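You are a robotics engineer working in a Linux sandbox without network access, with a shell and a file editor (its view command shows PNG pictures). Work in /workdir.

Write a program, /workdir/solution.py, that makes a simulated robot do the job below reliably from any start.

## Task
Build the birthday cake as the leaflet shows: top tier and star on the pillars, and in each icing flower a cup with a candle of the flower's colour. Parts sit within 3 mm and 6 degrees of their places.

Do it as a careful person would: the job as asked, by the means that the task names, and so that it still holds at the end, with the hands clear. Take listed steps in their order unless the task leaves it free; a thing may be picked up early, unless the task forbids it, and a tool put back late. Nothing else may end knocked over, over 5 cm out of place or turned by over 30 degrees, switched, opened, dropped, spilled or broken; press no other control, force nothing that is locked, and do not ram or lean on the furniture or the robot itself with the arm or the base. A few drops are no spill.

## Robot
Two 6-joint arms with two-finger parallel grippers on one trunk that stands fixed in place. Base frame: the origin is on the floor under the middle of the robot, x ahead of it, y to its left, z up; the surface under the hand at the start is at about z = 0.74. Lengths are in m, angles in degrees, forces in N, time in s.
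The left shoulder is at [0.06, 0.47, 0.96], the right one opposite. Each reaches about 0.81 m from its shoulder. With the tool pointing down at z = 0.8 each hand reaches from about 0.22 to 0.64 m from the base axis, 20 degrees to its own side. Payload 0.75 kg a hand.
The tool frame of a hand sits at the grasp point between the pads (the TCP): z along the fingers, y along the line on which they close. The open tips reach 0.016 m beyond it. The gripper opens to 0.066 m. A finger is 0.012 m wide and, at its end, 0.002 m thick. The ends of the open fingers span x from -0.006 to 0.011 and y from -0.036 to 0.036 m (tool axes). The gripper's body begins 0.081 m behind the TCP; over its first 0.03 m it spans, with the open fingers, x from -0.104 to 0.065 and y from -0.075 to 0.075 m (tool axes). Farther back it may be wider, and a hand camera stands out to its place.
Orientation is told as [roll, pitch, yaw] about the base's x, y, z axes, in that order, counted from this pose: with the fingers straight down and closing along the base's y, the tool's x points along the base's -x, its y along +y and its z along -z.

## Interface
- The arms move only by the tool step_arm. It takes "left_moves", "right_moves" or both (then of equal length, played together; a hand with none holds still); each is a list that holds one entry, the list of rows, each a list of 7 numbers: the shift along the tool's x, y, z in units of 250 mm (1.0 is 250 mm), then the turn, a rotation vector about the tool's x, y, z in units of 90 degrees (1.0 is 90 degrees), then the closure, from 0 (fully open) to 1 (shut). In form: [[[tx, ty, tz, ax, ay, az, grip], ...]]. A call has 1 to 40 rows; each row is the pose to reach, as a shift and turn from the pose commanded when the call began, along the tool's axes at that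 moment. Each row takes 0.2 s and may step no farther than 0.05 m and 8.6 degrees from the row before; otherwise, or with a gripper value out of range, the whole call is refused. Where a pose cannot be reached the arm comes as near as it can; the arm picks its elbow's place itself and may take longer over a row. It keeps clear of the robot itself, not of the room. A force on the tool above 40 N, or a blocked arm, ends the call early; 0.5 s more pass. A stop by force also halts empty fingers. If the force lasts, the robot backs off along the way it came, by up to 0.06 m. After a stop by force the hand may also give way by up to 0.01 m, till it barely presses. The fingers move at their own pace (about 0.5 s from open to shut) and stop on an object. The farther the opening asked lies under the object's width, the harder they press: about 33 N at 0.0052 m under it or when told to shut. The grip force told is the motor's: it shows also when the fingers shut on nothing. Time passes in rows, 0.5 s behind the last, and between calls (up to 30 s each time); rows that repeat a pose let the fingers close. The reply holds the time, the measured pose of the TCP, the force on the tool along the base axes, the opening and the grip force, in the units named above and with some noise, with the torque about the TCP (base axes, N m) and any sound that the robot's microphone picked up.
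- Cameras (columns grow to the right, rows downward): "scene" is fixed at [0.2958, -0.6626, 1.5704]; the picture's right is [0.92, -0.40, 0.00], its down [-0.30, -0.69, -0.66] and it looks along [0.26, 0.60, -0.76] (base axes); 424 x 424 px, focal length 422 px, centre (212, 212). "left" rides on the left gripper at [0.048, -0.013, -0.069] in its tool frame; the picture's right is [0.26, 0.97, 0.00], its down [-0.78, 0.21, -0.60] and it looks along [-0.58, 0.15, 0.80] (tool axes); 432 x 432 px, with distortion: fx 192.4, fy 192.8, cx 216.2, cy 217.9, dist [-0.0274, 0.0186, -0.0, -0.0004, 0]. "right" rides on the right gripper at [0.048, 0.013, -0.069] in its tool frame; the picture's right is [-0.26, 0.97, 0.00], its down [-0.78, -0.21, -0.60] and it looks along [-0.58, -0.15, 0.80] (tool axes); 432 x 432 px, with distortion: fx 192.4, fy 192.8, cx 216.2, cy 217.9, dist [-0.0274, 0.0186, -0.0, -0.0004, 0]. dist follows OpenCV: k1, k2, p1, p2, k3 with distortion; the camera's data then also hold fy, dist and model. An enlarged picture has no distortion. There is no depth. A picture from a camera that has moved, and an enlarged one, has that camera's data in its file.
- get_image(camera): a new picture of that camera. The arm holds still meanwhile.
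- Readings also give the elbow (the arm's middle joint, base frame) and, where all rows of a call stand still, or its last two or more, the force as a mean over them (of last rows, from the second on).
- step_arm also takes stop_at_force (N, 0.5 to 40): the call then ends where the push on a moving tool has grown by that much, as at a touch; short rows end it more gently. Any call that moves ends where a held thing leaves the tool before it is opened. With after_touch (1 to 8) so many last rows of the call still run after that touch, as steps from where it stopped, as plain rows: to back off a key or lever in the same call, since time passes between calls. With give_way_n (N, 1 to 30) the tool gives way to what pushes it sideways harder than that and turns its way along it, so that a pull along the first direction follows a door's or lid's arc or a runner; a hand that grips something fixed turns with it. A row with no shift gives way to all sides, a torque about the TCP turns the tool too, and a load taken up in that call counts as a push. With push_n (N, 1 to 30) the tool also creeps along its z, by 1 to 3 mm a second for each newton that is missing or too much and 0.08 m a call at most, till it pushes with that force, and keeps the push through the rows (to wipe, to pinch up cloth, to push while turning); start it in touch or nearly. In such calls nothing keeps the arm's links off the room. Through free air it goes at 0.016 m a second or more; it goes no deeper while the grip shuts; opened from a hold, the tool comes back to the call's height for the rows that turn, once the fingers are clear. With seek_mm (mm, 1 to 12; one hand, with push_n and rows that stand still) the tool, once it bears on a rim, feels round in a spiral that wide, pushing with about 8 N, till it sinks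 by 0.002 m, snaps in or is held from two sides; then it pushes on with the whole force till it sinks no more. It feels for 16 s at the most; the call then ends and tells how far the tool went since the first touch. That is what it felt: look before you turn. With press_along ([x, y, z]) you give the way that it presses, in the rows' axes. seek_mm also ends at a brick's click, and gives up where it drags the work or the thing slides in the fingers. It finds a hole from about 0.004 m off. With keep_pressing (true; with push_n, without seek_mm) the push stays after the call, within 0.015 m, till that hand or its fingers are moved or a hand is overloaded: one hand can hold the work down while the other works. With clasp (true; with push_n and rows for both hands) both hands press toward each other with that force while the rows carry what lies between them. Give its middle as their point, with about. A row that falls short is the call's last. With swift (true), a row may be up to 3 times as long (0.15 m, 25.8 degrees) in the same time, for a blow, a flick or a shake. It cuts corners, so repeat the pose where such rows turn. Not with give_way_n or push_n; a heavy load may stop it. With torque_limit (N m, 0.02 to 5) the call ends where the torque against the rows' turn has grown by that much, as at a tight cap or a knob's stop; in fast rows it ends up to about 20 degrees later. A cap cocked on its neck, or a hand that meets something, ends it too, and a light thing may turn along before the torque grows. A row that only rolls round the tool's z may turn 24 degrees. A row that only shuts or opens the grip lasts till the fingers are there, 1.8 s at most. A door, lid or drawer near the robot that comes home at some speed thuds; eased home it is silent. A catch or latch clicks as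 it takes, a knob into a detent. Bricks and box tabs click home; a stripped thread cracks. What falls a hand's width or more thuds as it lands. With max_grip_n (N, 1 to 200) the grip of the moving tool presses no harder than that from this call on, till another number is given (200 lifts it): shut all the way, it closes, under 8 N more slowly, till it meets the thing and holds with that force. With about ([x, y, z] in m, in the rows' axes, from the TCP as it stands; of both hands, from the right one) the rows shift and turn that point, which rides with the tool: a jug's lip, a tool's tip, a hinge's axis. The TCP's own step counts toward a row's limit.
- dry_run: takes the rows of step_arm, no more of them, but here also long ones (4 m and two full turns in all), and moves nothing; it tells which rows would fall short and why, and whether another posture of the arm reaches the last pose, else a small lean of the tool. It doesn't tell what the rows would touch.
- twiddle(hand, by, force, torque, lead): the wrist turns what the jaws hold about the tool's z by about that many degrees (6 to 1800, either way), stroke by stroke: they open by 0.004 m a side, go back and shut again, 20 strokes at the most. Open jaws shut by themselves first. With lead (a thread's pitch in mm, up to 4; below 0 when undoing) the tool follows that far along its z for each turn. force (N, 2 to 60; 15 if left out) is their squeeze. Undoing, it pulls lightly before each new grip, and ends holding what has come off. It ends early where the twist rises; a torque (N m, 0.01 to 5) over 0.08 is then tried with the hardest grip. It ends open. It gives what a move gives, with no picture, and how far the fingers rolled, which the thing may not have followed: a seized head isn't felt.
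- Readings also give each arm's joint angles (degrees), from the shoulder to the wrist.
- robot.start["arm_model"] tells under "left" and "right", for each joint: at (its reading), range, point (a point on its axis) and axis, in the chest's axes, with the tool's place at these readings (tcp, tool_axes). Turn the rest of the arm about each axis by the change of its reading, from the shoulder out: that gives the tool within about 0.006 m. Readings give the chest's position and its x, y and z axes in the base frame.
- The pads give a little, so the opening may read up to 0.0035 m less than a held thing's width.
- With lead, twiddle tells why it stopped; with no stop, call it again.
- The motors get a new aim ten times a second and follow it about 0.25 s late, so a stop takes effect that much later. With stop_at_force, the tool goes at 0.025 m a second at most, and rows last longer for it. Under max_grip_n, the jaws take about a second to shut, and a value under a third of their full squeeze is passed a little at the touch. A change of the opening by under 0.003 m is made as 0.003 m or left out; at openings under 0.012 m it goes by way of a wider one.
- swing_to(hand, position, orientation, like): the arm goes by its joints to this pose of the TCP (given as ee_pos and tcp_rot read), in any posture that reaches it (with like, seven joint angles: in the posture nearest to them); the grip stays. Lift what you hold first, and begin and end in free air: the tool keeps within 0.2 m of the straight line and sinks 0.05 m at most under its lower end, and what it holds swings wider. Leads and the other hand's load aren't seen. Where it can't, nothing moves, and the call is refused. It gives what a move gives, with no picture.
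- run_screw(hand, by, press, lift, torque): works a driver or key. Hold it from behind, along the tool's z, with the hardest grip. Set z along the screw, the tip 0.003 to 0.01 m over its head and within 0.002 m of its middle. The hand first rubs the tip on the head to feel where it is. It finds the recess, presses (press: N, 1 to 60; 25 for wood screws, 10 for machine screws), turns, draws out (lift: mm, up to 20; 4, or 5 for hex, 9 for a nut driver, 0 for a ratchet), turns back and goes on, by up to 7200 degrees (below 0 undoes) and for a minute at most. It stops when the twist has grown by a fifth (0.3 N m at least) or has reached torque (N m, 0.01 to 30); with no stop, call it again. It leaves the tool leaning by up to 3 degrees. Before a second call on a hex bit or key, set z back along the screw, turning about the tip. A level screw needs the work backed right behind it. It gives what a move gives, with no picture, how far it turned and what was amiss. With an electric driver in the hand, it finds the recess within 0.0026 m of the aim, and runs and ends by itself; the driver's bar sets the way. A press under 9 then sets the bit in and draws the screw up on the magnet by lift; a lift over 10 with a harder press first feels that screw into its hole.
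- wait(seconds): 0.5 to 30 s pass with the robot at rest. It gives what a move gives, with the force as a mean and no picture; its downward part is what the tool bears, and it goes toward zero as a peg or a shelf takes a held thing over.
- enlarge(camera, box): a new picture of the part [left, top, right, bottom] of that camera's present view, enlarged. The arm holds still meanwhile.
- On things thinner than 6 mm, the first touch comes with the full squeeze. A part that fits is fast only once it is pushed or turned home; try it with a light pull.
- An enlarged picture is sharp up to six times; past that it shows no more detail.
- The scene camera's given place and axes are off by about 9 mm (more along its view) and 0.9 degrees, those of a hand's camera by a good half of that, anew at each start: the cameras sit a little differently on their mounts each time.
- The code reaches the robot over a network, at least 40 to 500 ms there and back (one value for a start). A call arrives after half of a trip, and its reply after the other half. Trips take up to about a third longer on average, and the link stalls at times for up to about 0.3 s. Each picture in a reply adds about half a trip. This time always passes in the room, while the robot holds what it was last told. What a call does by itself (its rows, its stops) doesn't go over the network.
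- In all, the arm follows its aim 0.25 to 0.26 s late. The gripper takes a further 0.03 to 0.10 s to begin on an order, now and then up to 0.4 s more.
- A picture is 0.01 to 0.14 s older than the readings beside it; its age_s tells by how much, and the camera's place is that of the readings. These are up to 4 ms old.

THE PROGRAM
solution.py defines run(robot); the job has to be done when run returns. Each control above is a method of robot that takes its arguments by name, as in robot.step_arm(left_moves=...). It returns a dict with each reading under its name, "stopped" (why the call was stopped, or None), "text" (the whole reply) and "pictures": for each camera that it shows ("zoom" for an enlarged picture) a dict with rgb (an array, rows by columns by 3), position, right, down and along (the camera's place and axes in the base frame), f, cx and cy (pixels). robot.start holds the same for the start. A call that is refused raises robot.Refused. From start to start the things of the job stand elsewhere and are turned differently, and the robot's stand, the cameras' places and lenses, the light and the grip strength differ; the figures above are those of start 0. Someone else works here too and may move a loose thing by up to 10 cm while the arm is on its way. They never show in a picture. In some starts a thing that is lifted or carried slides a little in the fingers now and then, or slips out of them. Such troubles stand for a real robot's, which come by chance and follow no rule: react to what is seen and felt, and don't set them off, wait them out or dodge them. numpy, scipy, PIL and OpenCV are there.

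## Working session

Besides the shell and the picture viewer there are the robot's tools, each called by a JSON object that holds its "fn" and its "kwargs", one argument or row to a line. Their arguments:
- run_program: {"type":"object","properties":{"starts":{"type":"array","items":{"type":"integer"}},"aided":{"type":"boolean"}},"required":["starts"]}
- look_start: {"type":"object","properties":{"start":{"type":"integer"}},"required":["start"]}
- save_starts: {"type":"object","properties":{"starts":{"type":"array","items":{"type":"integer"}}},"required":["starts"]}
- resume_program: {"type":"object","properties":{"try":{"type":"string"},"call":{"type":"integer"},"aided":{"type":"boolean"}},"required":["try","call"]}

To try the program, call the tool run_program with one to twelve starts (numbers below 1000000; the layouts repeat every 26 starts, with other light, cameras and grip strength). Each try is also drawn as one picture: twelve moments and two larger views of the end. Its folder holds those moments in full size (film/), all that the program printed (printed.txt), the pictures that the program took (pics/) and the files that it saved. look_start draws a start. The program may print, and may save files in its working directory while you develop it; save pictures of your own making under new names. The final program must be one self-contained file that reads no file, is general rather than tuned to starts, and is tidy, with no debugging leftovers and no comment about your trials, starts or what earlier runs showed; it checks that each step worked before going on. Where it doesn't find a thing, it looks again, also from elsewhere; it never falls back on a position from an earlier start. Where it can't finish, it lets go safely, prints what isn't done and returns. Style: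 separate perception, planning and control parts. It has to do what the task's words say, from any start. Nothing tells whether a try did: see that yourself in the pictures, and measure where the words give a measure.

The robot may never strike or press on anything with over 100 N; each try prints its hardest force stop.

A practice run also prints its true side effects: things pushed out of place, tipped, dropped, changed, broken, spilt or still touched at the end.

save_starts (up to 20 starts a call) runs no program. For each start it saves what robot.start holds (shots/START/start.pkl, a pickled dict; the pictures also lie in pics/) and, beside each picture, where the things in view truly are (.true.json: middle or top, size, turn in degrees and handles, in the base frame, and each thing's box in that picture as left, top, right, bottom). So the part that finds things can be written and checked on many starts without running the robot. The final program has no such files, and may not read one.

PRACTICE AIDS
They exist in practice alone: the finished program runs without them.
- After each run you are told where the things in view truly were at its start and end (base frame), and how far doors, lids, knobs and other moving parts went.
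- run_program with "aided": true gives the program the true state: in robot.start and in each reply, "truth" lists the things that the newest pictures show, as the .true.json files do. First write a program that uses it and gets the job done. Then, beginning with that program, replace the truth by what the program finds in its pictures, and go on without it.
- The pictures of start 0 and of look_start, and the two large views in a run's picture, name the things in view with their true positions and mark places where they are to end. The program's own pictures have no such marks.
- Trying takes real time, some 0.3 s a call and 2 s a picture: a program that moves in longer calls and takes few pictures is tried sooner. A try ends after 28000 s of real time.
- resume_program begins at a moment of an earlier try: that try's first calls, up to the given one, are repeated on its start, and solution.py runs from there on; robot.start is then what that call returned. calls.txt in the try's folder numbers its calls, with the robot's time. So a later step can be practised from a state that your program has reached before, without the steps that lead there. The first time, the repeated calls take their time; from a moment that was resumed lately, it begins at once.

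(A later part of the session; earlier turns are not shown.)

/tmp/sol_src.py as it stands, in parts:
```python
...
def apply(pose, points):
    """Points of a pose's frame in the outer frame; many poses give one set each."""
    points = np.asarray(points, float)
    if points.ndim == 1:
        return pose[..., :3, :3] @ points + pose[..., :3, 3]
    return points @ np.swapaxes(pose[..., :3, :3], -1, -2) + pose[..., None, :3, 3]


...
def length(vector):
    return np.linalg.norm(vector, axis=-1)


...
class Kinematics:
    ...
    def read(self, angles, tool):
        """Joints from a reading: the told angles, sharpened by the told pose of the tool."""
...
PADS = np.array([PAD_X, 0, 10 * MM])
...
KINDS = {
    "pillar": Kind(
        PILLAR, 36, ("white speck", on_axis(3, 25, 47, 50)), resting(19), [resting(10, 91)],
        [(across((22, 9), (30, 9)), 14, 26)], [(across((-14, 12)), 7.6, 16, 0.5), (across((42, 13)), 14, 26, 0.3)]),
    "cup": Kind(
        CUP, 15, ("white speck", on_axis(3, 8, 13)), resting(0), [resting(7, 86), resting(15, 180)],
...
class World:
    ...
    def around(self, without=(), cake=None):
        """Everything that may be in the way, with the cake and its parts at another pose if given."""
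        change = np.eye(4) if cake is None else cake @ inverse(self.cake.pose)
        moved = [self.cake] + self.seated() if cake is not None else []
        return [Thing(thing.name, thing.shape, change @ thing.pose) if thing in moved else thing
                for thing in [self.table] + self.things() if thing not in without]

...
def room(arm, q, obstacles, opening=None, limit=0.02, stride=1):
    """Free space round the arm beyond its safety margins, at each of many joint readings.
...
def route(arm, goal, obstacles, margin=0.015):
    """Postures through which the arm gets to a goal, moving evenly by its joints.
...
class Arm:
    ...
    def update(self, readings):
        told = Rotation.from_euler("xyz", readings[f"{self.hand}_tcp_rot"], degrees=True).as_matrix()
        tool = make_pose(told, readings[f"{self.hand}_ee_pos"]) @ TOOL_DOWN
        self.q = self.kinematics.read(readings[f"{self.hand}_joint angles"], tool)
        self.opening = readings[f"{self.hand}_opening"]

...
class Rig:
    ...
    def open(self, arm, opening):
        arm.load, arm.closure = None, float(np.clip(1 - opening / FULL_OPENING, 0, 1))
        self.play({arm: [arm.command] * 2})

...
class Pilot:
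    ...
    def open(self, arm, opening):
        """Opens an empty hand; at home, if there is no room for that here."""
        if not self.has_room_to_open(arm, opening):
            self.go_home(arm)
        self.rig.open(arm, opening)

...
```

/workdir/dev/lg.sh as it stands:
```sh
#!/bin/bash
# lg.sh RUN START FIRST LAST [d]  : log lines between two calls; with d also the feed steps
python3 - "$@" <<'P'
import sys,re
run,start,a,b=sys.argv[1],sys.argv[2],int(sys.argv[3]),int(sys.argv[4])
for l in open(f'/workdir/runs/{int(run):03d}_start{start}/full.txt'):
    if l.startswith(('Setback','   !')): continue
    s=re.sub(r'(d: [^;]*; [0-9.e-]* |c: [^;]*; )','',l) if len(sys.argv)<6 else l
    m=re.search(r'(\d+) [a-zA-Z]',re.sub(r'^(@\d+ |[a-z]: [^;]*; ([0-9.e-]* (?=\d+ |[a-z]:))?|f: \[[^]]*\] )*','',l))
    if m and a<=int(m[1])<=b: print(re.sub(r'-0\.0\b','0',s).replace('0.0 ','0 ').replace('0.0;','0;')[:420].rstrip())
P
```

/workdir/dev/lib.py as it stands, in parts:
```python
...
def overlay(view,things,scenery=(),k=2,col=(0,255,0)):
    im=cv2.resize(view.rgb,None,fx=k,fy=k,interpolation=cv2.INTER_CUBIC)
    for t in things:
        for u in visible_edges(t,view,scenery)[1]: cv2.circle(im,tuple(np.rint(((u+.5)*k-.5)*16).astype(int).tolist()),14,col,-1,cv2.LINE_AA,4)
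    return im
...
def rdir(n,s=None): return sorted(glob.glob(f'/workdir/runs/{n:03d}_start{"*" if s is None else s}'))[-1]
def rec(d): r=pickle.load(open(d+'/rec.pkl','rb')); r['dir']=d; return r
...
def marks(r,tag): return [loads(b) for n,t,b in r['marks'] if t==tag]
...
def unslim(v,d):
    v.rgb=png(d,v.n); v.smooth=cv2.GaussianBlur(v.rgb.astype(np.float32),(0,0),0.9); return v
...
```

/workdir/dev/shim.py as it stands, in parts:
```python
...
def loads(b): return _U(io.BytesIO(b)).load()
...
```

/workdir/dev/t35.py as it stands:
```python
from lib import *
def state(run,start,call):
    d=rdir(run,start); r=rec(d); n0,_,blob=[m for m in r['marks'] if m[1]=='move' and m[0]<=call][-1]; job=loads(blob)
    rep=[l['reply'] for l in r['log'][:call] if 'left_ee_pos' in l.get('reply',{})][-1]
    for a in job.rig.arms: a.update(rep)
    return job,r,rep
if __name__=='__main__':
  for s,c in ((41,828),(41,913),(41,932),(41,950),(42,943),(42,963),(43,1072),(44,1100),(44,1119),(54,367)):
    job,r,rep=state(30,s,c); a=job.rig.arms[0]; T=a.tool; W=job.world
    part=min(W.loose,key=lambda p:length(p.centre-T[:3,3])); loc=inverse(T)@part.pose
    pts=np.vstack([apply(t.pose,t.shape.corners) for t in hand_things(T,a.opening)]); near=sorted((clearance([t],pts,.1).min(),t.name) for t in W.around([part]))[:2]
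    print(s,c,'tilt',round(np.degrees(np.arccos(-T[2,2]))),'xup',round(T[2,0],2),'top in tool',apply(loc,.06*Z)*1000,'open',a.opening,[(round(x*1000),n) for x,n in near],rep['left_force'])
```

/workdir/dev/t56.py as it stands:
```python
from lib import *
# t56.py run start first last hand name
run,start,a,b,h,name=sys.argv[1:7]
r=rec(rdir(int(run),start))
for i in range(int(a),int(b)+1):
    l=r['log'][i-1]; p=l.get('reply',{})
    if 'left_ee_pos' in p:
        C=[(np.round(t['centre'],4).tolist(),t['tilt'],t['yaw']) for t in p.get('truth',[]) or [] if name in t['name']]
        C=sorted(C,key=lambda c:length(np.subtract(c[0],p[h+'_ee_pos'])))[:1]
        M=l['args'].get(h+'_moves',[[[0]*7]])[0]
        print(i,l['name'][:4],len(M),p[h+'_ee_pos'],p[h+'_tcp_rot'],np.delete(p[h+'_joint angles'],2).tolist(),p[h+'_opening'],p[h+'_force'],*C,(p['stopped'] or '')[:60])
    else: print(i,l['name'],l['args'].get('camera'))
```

```bash
cd /workdir/dev; cat lib.py | head -60; cat t36.py
```

```text
import glob,sys,types,numpy as np,cv2,pickle,time
np.set_printoptions(precision=4,suppress=True,linewidth=200)
def source(): return ''.join(open(f).read() for f in sorted(glob.glob('/workdir/src/[a-z]_*.py')))
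S=types.ModuleType('sol'); sys.modules['sol']=S
open('/tmp/sol_src.py','w').write(source())
exec(compile(source(),'/tmp/sol_src.py','exec'),S.__dict__)
globals().update({k:v for k,v in S.__dict__.items() if not k.startswith('__')})
from lg import load,picof,sheet,plot,rundir
def campose(p): return make_pose(Rotation.from_matrix(np.array([p['right'],p['down'],p['along']]).T).as_matrix(),p['position'])
def overlay(view,things,scenery=(),k=2,col=(0,255,0)):
    im=cv2.resize(view.rgb,None,fx=k,fy=k,interpolation=cv2.INTER_CUBIC)
    for t in things:
        for u in visible_edges(t,view,scenery)[1]: cv2.circle(im,tuple(np.rint(((u+.5)*k-.5)*16).astype(int).tolist()),14,col,-1,cv2.LINE_AA,4)
    return im
exec(compile(open('/workdir/dev/shim.py').read(),'shim','exec'),S.__dict__); loads=S.loads; dumps=S.dumps
def rdir(n,s=None): return sorted(glob.glob(f'/workdir/runs/{n:03d}_start{"*" if s is None else s}'))[-1]
def rec(d): r=pickle.load(open(d+'/rec.pkl','rb')); r['dir']=d; return r
import functools,os
@functools.lru_cache(None)
def _files(d): return sorted((f for f in glob.glob(d+'/pics/*.png') if not os.path.basename(f).startswith('000_')),key=lambda f:int(os.path.basename(f).split('_')[0]))
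def png(d,n,cam=None): return np.ascontiguousarray(cv2.imread(_files(d)[n-1] if n else f'{d}/pics/000_{cam}.png')[...,::-1])
def marks(r,tag): return [loads(b) for n,t,b in r['marks'] if t==tag]
def revive(v,d,n):
    if hasattr(v,'middle'):
        p=dict(rgb=png(d,n),f=v.focal[0],fy=v.focal[1],cx=v.middle[0]+.5,cy=v.middle[1]+.5,dist=v.distortion if v.distortion.any() else None)
        return View(p,v.pose,v.station,v.occluders)
def alltruth(r):
    out=[]
    for l in [r['start']]+[l.get('reply',{}) for l in r['log']]:
        for t in l.get('truth',[]) or []:
            if not any(o['name']==t['name'] and np.linalg.norm(np.subtract(o['centre'],t['centre']))<.004 for o in out): out.append(t)
    return out
def truthframe(job,T):
    c=[t for t in T if 'iced' in t['name']][0]; P=job.world.cake.pose; yaw=yaw_of(P)+wrap(c['yaw']*DEG-yaw_of(P),np.pi)
    return P@inverse(planar(*c['centre'][:2],CAKE_TOP,yaw))
def surveys():
    for d in [rdir(11)]+sorted(glob.glob('/workdir/runs/012_*')):
        r=rec(d); job=marks(r,'calibrated')[0]; M=marks(r,'survey')
        yield r,job,[revive(v,d,n-1) for v,z,n in M],[revive(z,d,n) for v,z,n in M]
def unslim(v,d):
    v.rgb=png(d,v.n); v.smooth=cv2.GaussianBlur(v.rgb.astype(np.float32),(0,0),0.9); return v
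def bright(im,g=.7): return ((im/255.)**g*255).astype(np.uint8)
def worlds():
    out={}
    for d in sorted(glob.glob('/workdir/runs/0*')):
        if int(os.path.basename(d)[:3])>=17 and os.path.exists(d+'/rec.pkl'):
            f=f'/workdir/dev/worlds/{int(d.split("start")[1])%26}.pkl'
            if not os.path.exists(f):
                M=[b for n,t,b in rec(d)['marks'] if t=='surveyed']
                if M and len(loads(M[0]).world.loose)==19: open(f,'wb').write(M[0])
    return sorted(int(os.path.basename(f)[:-4]) for f in glob.glob('/workdir/dev/worlds/*.pkl'))
def world(k):
    job=loads(open(f'/workdir/dev/worlds/{k}.pkl','rb').read()); W=job.world; N=World(); W.steps,W.places=N.steps,N.places; W.cake_home=W.cake.pose[:3,3].copy(); W.unseen=[]; W.failures=[]; W.fixtures=N.fixtures+[f for f in W.fixtures if f.name not in('stand','shoulders')]; W.lost=[]
    for a in job.rig.arms: a.grip=None
    for p in W.loose: p.was_laid=False
    return job
def topview(W,arms=(),size=520,lo=(.12,-.2),span=.8):
    im=np.full((size,size,3),235,np.uint8); k=size/span
    for t in sorted(W.things()+[t for a in arms for t in arm_things(a)[:3]],key=lambda t:t.centre[2]-(t.name in('board',))):
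        if t.name in('shoulders','stand'): continue
# audit: room along the rows of given calls
from t35 import *
def audit(run,start,calls,lim=.004):
    r=rec(rdir(run,start))
    for n in calls:
        job,_,_=state(run,start,n-1); W=job.world; l=r['log'][n-1]; rep=l.get('reply',{})
        if l['name']!='step_arm': print(n,l['name']); continue
        for a in job.rig.arms:
            mv=l['args'].get(a.hand+'_moves')
            if not mv: continue
            b=job.rig.other(a); a.guess_command(); P=a.command@twist(np.array(mv[0])[:,:6]*np.repeat([.25,np.pi/2],3))
            q=a.kinematics.nominal_joints(P); q=q+a.kinematics.friction(q).mean(0)
            near=[(t.name,int(1000*s.min()),int(s.argmin())) for t in W.around()+arm_things(b,b.q,b.opening) if (s:=room(a,q,[t],max(a.opening,.001),.1)).min()<lim]
            print(n,a.hand,len(P),'from',a.tool[:3,3],'to',a.kinematics.tool(q[-1])[:3,3],'got',rep.get(a.hand+'_ee_pos'),'F',rep.get(a.hand+'_force'),'other',b.tool[:3,3],near,(rep.get('stopped') or '')[:120])
if __name__=='__main__':
    audit(int(sys.argv[1]),sys.argv[2],range(int(sys.argv[3]),int(sys.argv[4])+1))
```

```bash
cd /workdir/dev; cat t35.py | head -30; cat > t76.py <<'E'
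from t35 import *
job,_,_=state(40,'96',1169); W=job.world; r=rec(rdir(40,'96')); a=job.rig.arms[1]
a.update(r['log'][1168]['reply']); q0=a.q.copy(); a.update(r['log'][1169]['reply']); q1=a.q.copy(); a.q=q0
q=np.linspace(q0,q1,25)
for t in W.around():
    s=room(a,q,[t])
    if s.min()<.008: print(t.name,t.centre,np.round(s*1000,1))
print(route(a,q1,W.around()))
E
python3 t76.py
```

```text
from lib import *
def state(run,start,call):
    d=rdir(run,start); r=rec(d); n0,_,blob=[m for m in r['marks'] if m[1]=='move' and m[0]<=call][-1]; job=loads(blob)
    rep=[l['reply'] for l in r['log'][:call] if 'left_ee_pos' in l.get('reply',{})][-1]
    for a in job.rig.arms: a.update(rep)
    return job,r,rep
if __name__=='__main__':
  for s,c in ((41,828),(41,913),(41,932),(41,950),(42,943),(42,963),(43,1072),(44,1100),(44,1119),(54,367)):
    job,r,rep=state(30,s,c); a=job.rig.arms[0]; T=a.tool; W=job.world
    part=min(W.loose,key=lambda p:length(p.centre-T[:3,3])); loc=inverse(T)@part.pose
    pts=np.vstack([apply(t.pose,t.shape.corners) for t in hand_things(T,a.opening)]); near=sorted((clearance([t],pts,.1).min(),t.name) for t in W.around([part]))[:2]
    print(s,c,'tilt',round(np.degrees(np.arccos(-T[2,2]))),'xup',round(T[2,0],2),'top in tool',apply(loc,.06*Z)*1000,'open',a.opening,[(round(x*1000),n) for x,n in near],rep['left_force'])
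candle [ 0.453 -0.072  0.857] [-2.6 -3.6 -3.  -0.5  2.5  4.3  7.3 10.4 13.6 16.8 20.  20.  20.  20.  20.  20.  20.  20.  20.  20.  20.  20.  20.  20.  20. ]
[array([0.359, 0.641, 1.611, 1.097, 1.419, 0.927])]
```

```bash
cd /workdir/dev; ./lg.sh 040 60 1092 1110 d | cut -c1-420; ./lg.sh 040 60 1385 1420 | cut -c1-200; python3 t56.py 040 60 1400 1413 left candle | grep -v enlarge | cut -c1-60,130-250; echo; ./lg.sh 040 96 1262 1263 d | cut -c1-900; python3 t36.py 40 76 185 188; grep '   !' ../runs/040_start76/full.txt | cut -c1-300
```

```text
u: 0 -0.2 1.8; 0.20 u: -0.4 0 5.8; -0.30 u: 0.3 0.1 10.1; 2.39 u: -0.1 0.3 14.1; 0.18 u: -0.7 0.6 15.6; 1.44 1099 measure [0.86/257] 0.1 -1.1 1.0 / -0.5 0 -0.1; [0.87/127] 0 0.5 0.4 / 0 0 -0.1; [0.88/299] -0.3 0.4 0.3 / 0.4 0.3 0;
1099 slid 0.4 1.5 1.3 / -1.7 0 -0.1; doubt 0.12
1103 measure [0.87/254] 0.1 -0.8 0.3 / -0.1 0 -0.1; [0.89/127] 0.1 0.1 0.1 / 0 0 -0.1; [0.89/296] 0.1 0 0.1 / 0.1 0.1 0;
1103 slid 0.1 -0.1 -0.8 / 0.5 0.1 -0.1; doubt 0.14
1103 aligned 1.1 0 -0.7 / 0.8 0 0;
c: 1.1 0 8.3; c: 0.6 -1.7 8.3; c: -1.0 -0.5 4.1; c: -0.4 -0.7 4.2; c: -0.4 0.1 2.1; d: -0.1 0.5 9.5; 0 d: 0.8 -0.5 10; 4.66 1109 in 8.98 0.8 -0.5 9.0 / 0 -0.1 0.3;
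1110 SETBACK the pink candle did not go in
@1110 1110 TRANSFER left candle 472.3 -20.7 890.8; pink candle 473.6 -19.6 825.5; 1.02 0
1402 fit plate [0.93/760]
1402 sits 0.1 -0.5 0; 0.13 -0.08906
1402 fit tier [0.88/726]
1402 sits -0.7 -1.8 0.1; 0.02192 0
1402 fit star [0.86/805]
1402 sits 0.9 -0.2 0.1; 4.10 -0.45
1402 fit pink candle [0.89/453]
1402 sits -0.3 0.2 -0.3; 0.20 0
1402 fit pink candle [0.92/582]
1402 sits 0.3 0 0.1; 0.21 0
1402 fit blue candle [0.86/233]
1402 sits -0.8 0.3 -0.3; 0.09116 0
1402 fit blue candle [0.85/179]
1402 sits -0.3 0.4 -0.2; 0.07523 0
1402 fit yellow candle [0.82/205]
1402 sits -0.2 -0.2 -0.8; 0.63 0
1402 fit yellow candle [0.36/495]
1413 fit yellow candle [0.90/502]
1413 sits -0.6 0.7 -0.2; 6.38 0
1413 SETBACK the yellow candle does not sit right
@1413 1413 PUSH right 0 50 0;
1400 step 1 [0.4341, -0.0567, 0.9588] [-41.4, -34.3, 56.4] [, -0.074, 0.855], 0, 49.0) 
1403 step 17 [0.5106, 0.0101, 0.9828] [38.2, 32.9, 155.4] [38, -0.019, 0.855], 0, 145.0) 
1404 step 2 [0.5106, -0.0042, 0.9551] [37.9, 33.2, 155.4] [38, -0.019, 0.855], 0, 145.0) 
1405 step 1 [0.5111, -0.0046, 0.955] [37.9, 33.3, 155.4] [37 -0.019, 0.855], 0, 145.0) 
1406 step 1 [0.5111, -0.0051, 0.9551] [38.0, 33.3, 155.4] [3 -0.019, 0.855], 0, 145.0) 
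1407 step 1 [0.5112, -0.0054, 0.955] [38.0, 33.4, 155.4] [370.019, 0.855], 0, 145.0) 
1408 step 1 [0.5112, -0.0055, 0.9549] [38.0, 33.4, 155.4] [3-0.019, 0.855], 0, 145.0) 
1411 step 1 [0.5113, -0.0059, 0.9545] [38.0, 33.4, 155.4] [3-0.019, 0.855], 0, 145.0) 

c: 1.5 -0.3 7.2; c: -1.2 -0.6 1.3; c: 0 0 5.1; c: 0.4 -0.1 5.9; c: 0.9 -0.2 5.1; c: 0.7 -0.2 5.3; c: -0.7 -0.1 3.3; c: -1.0 -0.2 -0.5; c: 0.6 0.2 9.4; c: 1.7 0.4 8.3; c: 0.7 1.6 4.9; c: 0 -0.5 5.3; c: -1.2 0 2.1; c: -0.2 0.5 2.3; d: 1.3 -1.1 15.2; 3.94 d: -0.2 -0.9 10; 1.12 d: 0.6 -1.6 9.5; 4.47 1263 in 8.46 0.6 -1.6 8.5 / -2.4 -2.5 -0.3;
185 left 1 from [ 0.296 -0.25   0.817] to [ 0.297 -0.251  0.82 ] got [0.3083, -0.2436, 0.8148] F [-11.2, 35.9, 6.2] other [ 0.371 -0.419  1.133] [('pillar', -3, 0)] 
186 left 6 from [ 0.297 -0.25   0.818] to [ 0.302 -0.256  0.858] got [0.309, -0.2465, 0.8224] F [1.7, -3.7, -7.6] other [ 0.371 -0.419  1.133] [('pillar', -4, 1)] 
187 left 2 from [ 0.298 -0.253  0.826] to [ 0.294 -0.249  0.821] got [0.3075, -0.2457, 0.8272] F [0.1, -3.4, 0.7] other [ 0.371 -0.419  1.134] [('pillar', -5, 1)] stopped in row 2 (left hand): the force on the tool passed its limit at 40 N (the readings are from after the stop); the
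188 swing_to
u: -0.6 1.7 0.2; -0.85 u: -0.2 1.8 1.1; 5.05 u: 0.2 1.2 2.3; 7.34 u: 1.2 -1.7 9.9; 1.58    ! 187 step_arm stopped in row 2 (left hand): the force on the tool passed its limit at 40 N (the readings are from after the stop); the commanded pose is now the measured one ["left joints allow a turn about t
```

```bash
cd /workdir/dev; ./lg.sh 040 76 168 215 | cut -c1-300; python3 t56.py 040 76 181 187 left pillar | cut -c1-250;  python3 - <<'E'
from lib import *
r=rec(rdir(40,'60'))
print([(t['name'],t['centre'],t['tilt']) for t in r['log'][1410]['reply']['truth'] if 'candle' in t['name'] and 'cup' not in t['name']])
V=[(n,loads(b)) for n,t,b in r['marks'] if t=='view' and 1402<=n<=1413]
ims=[overlay(unslim(v,r['dir']),[t for t in th if t.name=='candle'],th,1) for n,(tag,v,th) in V]
cv2.imwrite('/workdir/pics/o.png',np.vstack([np.hstack(ims[:4]),np.hstack(ims[4:8])])[...,::-1])
E
```

```text
173 confirm [0.87/206] 0.2 -0.2 0.4 / 0.3 0.2 0.6;
182 gripped pillar -0.6 0.7 -1.3 / -0.6 -0.2 0.2; 0.0128
u: -0.6 1.7 0.2; -0.85 u: -0.2 1.8 1.1; 5.05 u: 0.2 1.2 2.3; 7.34 u: 1.2 -1.7 9.9; 1.58    ! 187 step_arm stopped in row 2 (left hand): the force on the tool passed its limit at 40 N (the readings are from after the stop); the commanded pose is now the measured one ["left joints allow a turn about t
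187 SETBACK the arm was stopped: stopped in row 2 (left hand): the force on the tool passed its limit at 40 N (the readings are from after the stop); the commanded pose is now the measured one
@187 187 TRANSFER left pillar 298.4 -258.5 804.2; pillar 478.5 -63.2 822.0; 0.20 0
194 measure [0.83/369] 0 0 -0.1 / 0 0 0; [0.95/237] -0.4 -0.3 0.4 / 0 0 0;
194 slid 3.5 -1.1 0.6 / -2.1 -6.9 0; doubt 0.09553
198 measure [0.76/367] -0.2 0.1 -0.6 / 0 -0.1 0; [0.95/257] 0 0.1 -0.1 / 0 0 0;
198 slid -0.3 0.1 -1.4 / 0.1 0.2 0.1; doubt 0.08916
198 aligned -0.1 -0.6 0.3 / 0.2 0.4 0.1;
181 step 1 [0.3082, -0.2452, 0.8128] [-9.5, -58.2, -59.4] [71.0, 69.1, 39.3, -1.8, 12.9, 7.8] 0.0261 [5.7, -14.0, 0.4] ([0.302, -0.256, 0.789], 0, -95.0) 
182 step 2 [0.308, -0.2451, 0.8124] [-9.6, -58.1, -59.2] [71.0, 69.1, 39.3, -1.8, 13.1, 7.9] 0.0128 [-6.4, 20.9, 4.0] ([0.302, -0.256, 0.789], 1, -95.0) 
183 step 4 [0.3072, -0.2434, 0.8127] [-9.5, -57.8, -59.7] [70.9, 68.5, 40.4, -0.1, 12.9, 6.0] 0.0128 [8.5, -23.9, -8.8] ([0.302, -0.255, 0.79], 1, -95.0) 
184 step 4 [0.3075, -0.2432, 0.8136] [-9.6, -57.6, -59.4] [70.9, 68.5, 40.1, -0.5, 13.4, 6.5] 0.0128 [-6.6, 20.0, 4.8] ([0.302, -0.254, 0.79], 1, -95.0) 
185 step 1 [0.3083, -0.2436, 0.8148] [-9.2, -57.8, -59.1] [71.1, 68.6, 39.8, -3.9, 13.5, 10.1] 0.0128 [-11.2, 35.9, 6.2] ([0.302, -0.255, 0.792], 1, -94.0) 
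186 step 6 [0.309, -0.2465, 0.8224] [-9.9, -58.1, -58.8] [70.9, 68.7, 38.3, -1.5, 14.4, 7.8] 0.0128 [1.7, -3.7, -7.6] ([0.303, -0.257, 0.799], 1, -96.0) 
187 step 2 [0.3075, -0.2457, 0.8272] [-9.1, -58.3, -60.1] [71.0, 67.5, 39.7, -0.9, 14.1, 6.5] 0.0128 [0.1, -3.4, 0.7] ([0.302, -0.256, 0.804], 1, -97.0) stopped in row 2 (left hand): the force on the tool passed i
[('pink striped candle', [0.455, -0.074, 0.855], 0), ('blue striped candle', [0.485, -0.132, 0.855], 0), ('yellow striped candle', [0.488, -0.019, 0.855], 0), ('pink striped candle', [0.585, -0.077, 0.855], 0)]
```

View /workdir/pics/o.png

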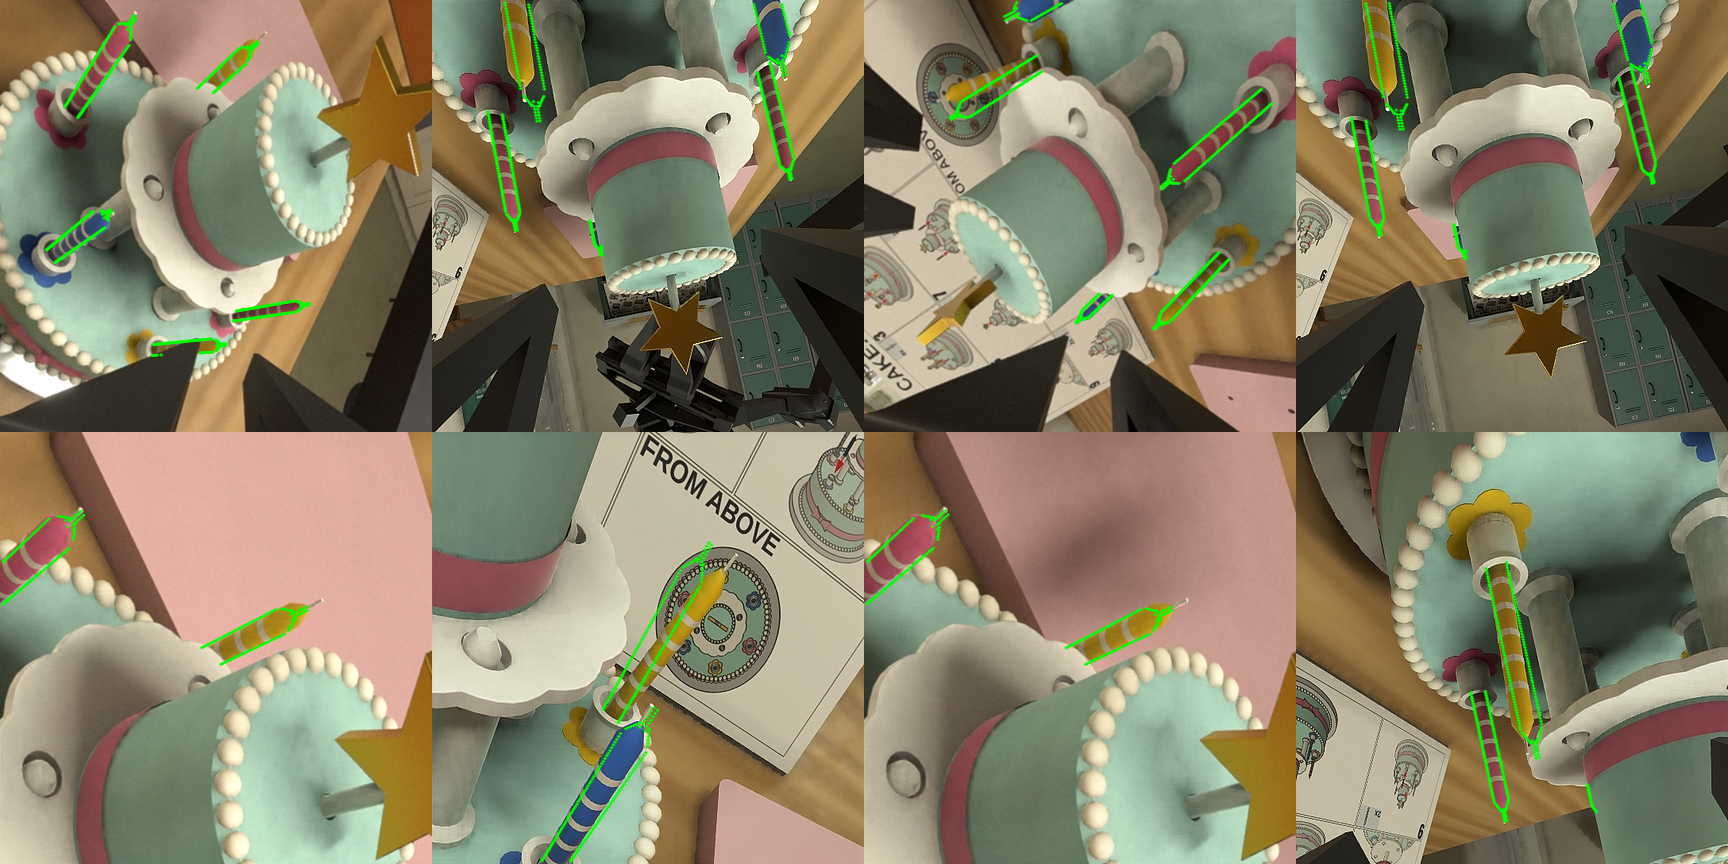

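```bash
cd /workdir/dev; python3 - <<'E'
from lib import *
r=rec(rdir(40,'60')); last={}
for n,l in enumerate(r['log'],1):
    for t in l.get('reply',{}).get('truth',[]) or []:
        if t['name']=='yellow striped candle' and t['centre'][2]>.84 and t['centre'][2]<.86 and n>1200:
            k=t['centre'][1]>-.08; v=(t['centre'],t['tilt'])
            if last.get(k)!=v: print(n,v); last[k]=v
E
./lg.sh 040 60 1340 1392 | cut -c1-200; ./lg.sh 040 60 1413 1600 | grep -E 'SETBACK|TRANSFER|PUSH|confirm|gripped|cake' | cut -c1-170
```

```text
1267 ([0.371, 0.037, 0.859], 0)
1268 ([0.371, 0.037, 0.855], 0)
1269 ([0.372, 0.037, 0.855], 0)
1270 ([0.373, 0.036, 0.854], 0)
1272 ([0.373, 0.037, 0.855], 0)
1351 ([0.385, 0.03, 0.855], 0)
1352 ([0.392, 0.026, 0.855], 0)
1353 ([0.399, 0.022, 0.855], 0)
1354 ([0.406, 0.018, 0.855], 0)
1355 ([0.407, 0.017, 0.855], 0)
1356 ([0.415, 0.013, 0.855], 0)
1357 ([0.417, 0.011, 0.855], 0)
1358 ([0.426, 0.005, 0.855], 0)
1359 ([0.434, 0.001, 0.855], 0)
1360 ([0.44, -0.003, 0.855], 0)
1361 ([0.444, -0.005, 0.855], 1)
1362 ([0.452, -0.009, 0.855], 0)
1363 ([0.452, -0.01, 0.855], 0)
1381 ([0.461, -0.013, 0.855], 0)
1382 ([0.47, -0.015, 0.855], 0)
1383 ([0.479, -0.016, 0.855], 0)
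1384 ([0.488, -0.019, 0.855], 0)
1426 ([0.488, -0.017, 0.855], 0)
1427 ([0.488, -0.005, 0.855], 0)
1428 ([0.488, 0.004, 0.854], 0)
1429 ([0.488, 0.012, 0.853], 0)
1430 ([0.488, 0.011, 0.854], 0)
1431 ([0.488, 0.01, 0.855], 0)
1741 ([0.488, 0.009, 0.855], 0)
1742 ([0.486, -0.001, 0.855], 0)
1743 ([0.486, -0.01, 0.855], 0)
1744 ([0.486, -0.019, 0.855], 0)
@1368 1368 PUSH right 39.4 -6.9 0;
1413 SETBACK the yellow candle does not sit right
@1413 1413 PUSH right 0 50 0;
@1436 1436 TRANSFER right candle 557.5 -130.8 857.1; yellow candle 555.7 -99.6 825.3; 0.23 0
1440 confirm [0.18/132] -2.9 1.6 0.4 / 2.0 1.5 0.8;
1440 SETBACK a candle is no longer where it was
```

```bash
cd /workdir/dev; python3 - <<'E'
from lib import *
r=rec(rdir(40,'60')); last={}
for n,l in enumerate(r['log'],1):
    for t in l.get('reply',{}).get('truth',[]) or []:
        if t['name']=='yellow striped candle' and t['centre'][2]>.84 and t['centre'][2]<.86 and n>1200 and not(t['centre'][1]>-.03 and t['centre'][0]<.5) :
            v=(t['centre'],t['tilt'])
            if last.get(1)!=v and (last.get(1,(0,-1))[1]!=v[1] or n>1385): print(n,v,l['name'],[k for k in l['args'] if 'moves' in k]); last[1]=v
E
./lg.sh 040 60 1272 1340 | cut -c1-200
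```

```text
1275 measure [0.87/199] 0.8 -0.4 -0.3 / 0 0.2 0; [0.88/107] 0.2 0 0 / 0 0 0; [0.87/170] 0.5 0 0 / -0.1 0 0;
1275 sits 0.2 -0.4 -0.3; 0.19 0
@1275 1275 TRANSFER left candle 596.3 320.9 775.8; HAND 406.6 26.6 980.7; 0.57 2
1280 confirm [0.59/20] -0.1 -0.4 0.6 / -0.1 1.3 0.1;
1288 gripped candle -0.1 0.2 -1.0 / 0.2 0.6 0.3; 0.0044
u: -1.0 0.2 1.4; -0.07743 u: 0.2 0.2 4.9; 8.718e-05 u: -0.4 0.1 7.1; 0.48 u: -0.1 0.1 11.6; 0.16 u: 0.2 0 15.2; 0.82 1302 offered [0.85/148] -0.3 0.4 -0.5 / 0.4 0.1 -0.2; 0.4 0.2 0.1;
1302 meet -1.6 0.9 -0.9 / 0.6 0.4 -0.2; 0.64
1310 gripped candle 0.6 1.7 -0.4 / 0 0 -0.1; 0.0045
@1313 1313 TRANSFER right candle 414.1 40.2 1007.4; yellow candle 438.7 -76.2 825.3; 0.08641 1
1320 measure [0.83/206] 0.1 -0.1 0 / 0 0 0; [0.75/59] 0.7 -0.3 -0.3 / 0 0 -0.4; [0.80/94] 0 0.3 0 / 0 0.1 0;
1320 slid -0.2 0 3.2 / -0.6 -0.5 0; doubt 0.15
1324 measure [0.82/237] 0.2 -0.3 0.5 / -0.1 -0.1 0; [0.87/61] 0.3 0.3 -0.2 / 0 0 0.3; [0.87/99] 0.6 0.4 -0.2 / 0.1 0.1 0;
1324 slid 0.4 -0.1 -1.4 / -0.1 -0.1 0; doubt 0.14
1324 aligned 0.1 -0.1 -1.1 / -0.1 -0.1 -0.3;
1332 in -0.82 0.7 0.7 -0.8 / 0 0 -0.1;
1336 measure [0.81/213] 0.5 0.3 -1.0 / -0.2 0 0; [0.89/64] -0.1 0 -0.1 / 0 0 0.1; [0.89/153] 0.2 -0.2 -0.3 / 0.2 0.1 0;
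1336 sits 0.3 0.4 -0.9; 0.05768 0
@1336 1336 PUSH right 77.9 -45.0 0;
```

```bash
cd /workdir/dev; cat > t77.py <<'E'
from lib import *
import re
out={}
for d in sorted(glob.glob('/workdir/runs/040_*')):
    r=rec(d); job=marks(r,'surveyed')
    if not job: continue
    job=job[0]; L=r['log']
    for a in job.rig.arms:
        k=a.hand+'_moves'; prev=None
        for n,l in enumerate(L[:-2]):
            if k not in l['args'] or 'reply' not in l: continue
            g=l['args'][k][0][0][6]
            if prev==1 and g<1 and k in L[n+1]['args'] and 'reply' in L[n+1]:
                a.update(L[n-1]['reply']) if 'left_ee_pos' in L[n-1].get('reply',{}) else None; T0=a.tool; w=a.opening
                a.update(l['reply']); T1=a.tool; a.update(L[n+1]['reply']); T2=a.tool
                if (T2-T1)[2,3]>.02 and T1[2,3]>.82 and w>.001 and length((T2-T1)[:2,3])<.012:
                    p=lambda T:apply(T,PADS)
                    out.setdefault(round((1-g)*66),[]).append([(p(T1)-p(T0))@T0[:3,1]*1000,(p(T2)-p(T0))@T0[:3,1]*1000,length((p(T2)-p(T0))[:2])*1000,(p(T2)-p(T0))[2]*1000])
            prev=g
for k,v in sorted(out.items()):
    v=np.array(v); print(k,len(v),'rms',np.sqrt((v**2).mean(0)),'max',np.abs(v).max(0),'min rise',v[:,3].min())
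S=[]
for d in sorted(glob.glob('/workdir/runs/03[03]_*')+glob.glob('/workdir/runs/040_*')):
    for m in re.finditer(r'f: \[([0-9.]+)/(\d+)\] \d+ examined ([a-z ]+?) [0-9.]+ [^;]*; \w+ True',open(d+'/full.txt').read()): S.append((m[3].split()[-1],float(m[1]),int(m[2])))
for k in KINDS: v=np.array([s[1:] for s in S if s[0]==k]); print(k,len(v),np.percentile(v,[0,1,5,50],axis=0).T.tolist())
t=[l['reply']['text'] for l in rec(rdir(40,'56'))['log'] if 'out of reach' in l.get('reply',{}).get('text','')]
print(len(t),t[0][:400])
E
python3 t77.py
```

```text
13 9 rms [ 0.801  1.002  1.052 33.874] max [ 1.658  1.997  1.388 37.863] min rise 30.22826747746965
14 72 rms [ 0.727  1.297  1.66  31.534] max [ 2.421  3.343  3.023 36.632] min rise 27.149266051685437
20 11 rms [ 0.878  1.395  1.653 25.939] max [ 1.919  2.729  2.364 27.958] min rise 22.89174994318588
24 71 rms [ 0.654  1.83   1.711 34.783] max [ 3.067  5.399  4.701 38.745] min rise 28.599213067100003
26 44 rms [ 1.734  2.031  2.642 54.364] max [ 6.225  7.455  8.311 61.884] min rise 45.31803100847143
46 2 rms [ 0.241  0.688  0.561 32.596] max [ 0.282  0.968  0.769 34.966] min rise 30.03881542876019
66 11 rms [ 0.486  2.009  1.184 46.313] max [ 1.177  3.965  2.283 50.237] min rise 43.28074370997903
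pillar 124 [[0.8, 0.8069000000000001, 0.84, 0.89], [367.0, 367.23, 372.15, 414.0]]
cup 206 [[0.69, 0.7, 0.7725, 0.89], [14.0, 203.2, 234.0, 305.0]]
plate 31 [[0.68, 0.68, 0.685, 0.85], [577.0, 578.2, 581.5, 599.0]]
tier 33 [[0.73, 0.7492, 0.802, 0.84], [381.0, 381.0, 381.6, 395.0]]
star 31 [[0.76, 0.769, 0.795, 0.88], [305.0, 305.3, 306.0, 347.0]]Traceback (most recent call last):
  File "/workdir/dev/t77.py", line 25, in <module>
    for k in KINDS: v=np.array([s[1:] for s in S if s[0]==k]); print(k,len(v),np.percentile(v,[0,1,5,50],axis=0).T.tolist())
                                                                              ~~~~~~~~~~~~~^^^^^^^^^^^^^^^^^^^^^
    return _quantile_unchecked(
        a, q, axis, out, overwrite_input, method, keepdims, weights)
    return _ureduce(a,
                    func=_quantile_ureduce_func,
    ...<5 lines>...
                    overwrite_input=overwrite_input,
                    method=method)
    r = func(a, **kwargs)
    result = _quantile(arr,
                       quantiles=q,
    ...<2 lines>...
                       out=out,
                       weights=wgt)
    slices_having_nans = np.isnan(arr[-1, ...])
                                  ~~~^^^^^^^^^
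IndexError: index -1 is out of bounds for axis 0 with size 0
```

```bash
cd /workdir/dev; python3 - <<'E'
from lib import *
import re
S=[]
for d in sorted(glob.glob('/workdir/runs/03[03]_*')+glob.glob('/workdir/runs/040_*')):
    for m in re.finditer(r'f: \[([0-9.]+)/(\d+)\] c: [^;]*; \d+ examined',open(d+'/full.txt').read()): S.append((float(m[1]),int(m[2])))
print(len(S),np.sort(np.array(S)[:,1])[:20])
t=[l['reply']['text'] for l in rec(rdir(40,'56'))['log'] if 'out of reach' in l.get('reply',{}).get('text','')]
print(len(t),t[0][:300])
E
cat ed.py sim.py xr.py; sed -n 1,25p ../src/a_geometry.py
```

```text
207 [ 34.  77.  82.  86. 117. 133. 147. 152. 153. 153. 153. 154. 154. 154. 154. 154. 155. 156. 156. 156.]
2 t: 679.1
left_ee_pos: [0.3757, 0.4138, 1.1409]
left_tcp_rot: [-0.2, -14.9, -9.7]
left_force: [1.5, -0.5, 0.3]
left_moment: [0.07, 0.05, 0.02]
left_opening: 0.0661
left_gripper_force: 0.1
left_joint angles: [10.0, -15.5, 0.0, 92.2, 0.2, 88.5, 0.2]
left_elbow: [0.0378, 0.474, 1.2649]
right_ee_pos: [0.
def sub(f,a,b,n=1):
    f=f if '/' in f else [g for g in __import__('glob').glob('/workdir/src/*.py') if g.split('/')[-1].startswith(f+'_')][0]
    s=open(f).read(); assert s.count(a)>=1,(f,a[:60],s.count(a)); assert n==0 or s.count(a)==n,(f,a[:60],s.count(a)); open(f,'w').write(s.replace(a,b))
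def between(f,a,z,b):
    f=[g for g in __import__('glob').glob('/workdir/src/*.py') if g.split('/')[-1].startswith(f+'_')][0]
    s=open(f).read(); assert s.count(a)==1,(a,s.count(a)); i=s.index(a); j=s.index(z,i+len(a)) if z else len(s); open(f,'w').write(s[:i]+b+s[j:])
from lib import *
import multiprocessing,traceback
def sim(k):
    job=world(k); W=job.world; arms=job.rig.arms; out=f'{k} ({W.cake.pose[0,3]:.2f},{W.cake.pose[1,3]:.2f}): '; t=time.process_time(); n=0
    def push(m): W.move_cake(shift(m.way)@W.cake.pose); return f' <{m.arm.hand[0]}{bearing(m.way)/DEG:.0f},{length(m.way)*100:.0f}>'
    try:
        for step in W.steps:
            out+=' '+step[0].name[:3]+':'
            while (P:=[p for p in step if not p.part]):
                n+=1; assert n<50
                t1=time.process_time(); m=easiest(arms,W,lambda p:p.next_move(P)); dt=time.process_time()-t1
                if isinstance(m,Push): out+=push(m)
                elif m.sequel:
                    T=m.sequel; a=T.arm; a.load,a.grip,a.hold=m.part,T.grip,inverse(T.grasp); W.loose.remove(m.part); q0=a.q; m.part.pose=m.goal; a.q=a.postures(m.goal@T.grasp)
                    o=easiest(arms,W,lambda p:p.onward(a,P)); a.load=None; a.q=q0
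                    out+=f' H{m.arm.hand[0]}({m.cost:.1f}>{o.cost:.1f})'; m.part.pose=o.goal; o.place.part=m.part
                elif m.place: out+=f' {m.arm.hand[0]}{m.cost:.1f}'+('e' if m.grip is not m.part.kind.grips[0] else ''); m.part.pose=m.goal; m.place.part=m.part; W.loose.remove(m.part)
                else: out+=f' {"T" if m.goal[2,3]<.755 else "B"}{(m.part.kind.grips+m.part.kind.other_grips).index(m.grip)}({m.cost:.1f})'; m.part.pose=m.goal; m.part.was_laid=True
                if dt>6: out+=f'[{dt:.0f}s]'
        while length(W.cake.pose[:3,3]-W.cake_home)>.02:
            n+=1; assert n<70
            out+=push(easiest(arms,W,lambda p:p.push(W.cake_home,.09)))
    except Exception: out+=' FAIL '+traceback.format_exc()[-300:]; open(f'/tmp/fail{k}.pkl','wb').write(dumps(job))
    print(out,f'| {n} moves {time.process_time()-t:.0f}s',flush=True)
if __name__=='__main__':
    with multiprocessing.Pool(2) as p: p.map(sim,[int(a) for a in sys.argv[1:]] or worlds(),1)
def main(robot):
    r=pickle.load(open(f'/workdir/runs/{RUN}/rec.pkl','rb')); job=loads([m for m in r['marks'] if m[1] in('move','surveyed') and m[0]==CALL][-1][2]); job.rig.robot=robot; setjob(job)
    job.__dict__.setdefault('pusher',None); job.STEPS=NSTEPS; job.build()
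    if NSTEPS>50: job.finish()
    print('# setbacks',job.setbacks,'undone',[str(p) for p in job.world.places if not p.part][:3])
run=dev(main)
"""Builds the birthday cake of the leaflet with two arms and their hand cameras.

Sections: geometry, models of the things, perception, planning, control, the job.
Lengths are in metres and angles in radians; a pose is a 4 x 4 matrix.
"""
import contextlib
import functools
import itertools

import cv2
import numpy as np
from scipy.optimize import least_squares
from scipy.spatial.transform import Rotation

MM = 1e-3
DEG = np.pi / 180
X, Y, Z = np.eye(3)
HANDS = ("left", "right")


class Trouble(Exception):
    """A step did not work; the caller may try it another way."""


# ======================================================================================
```

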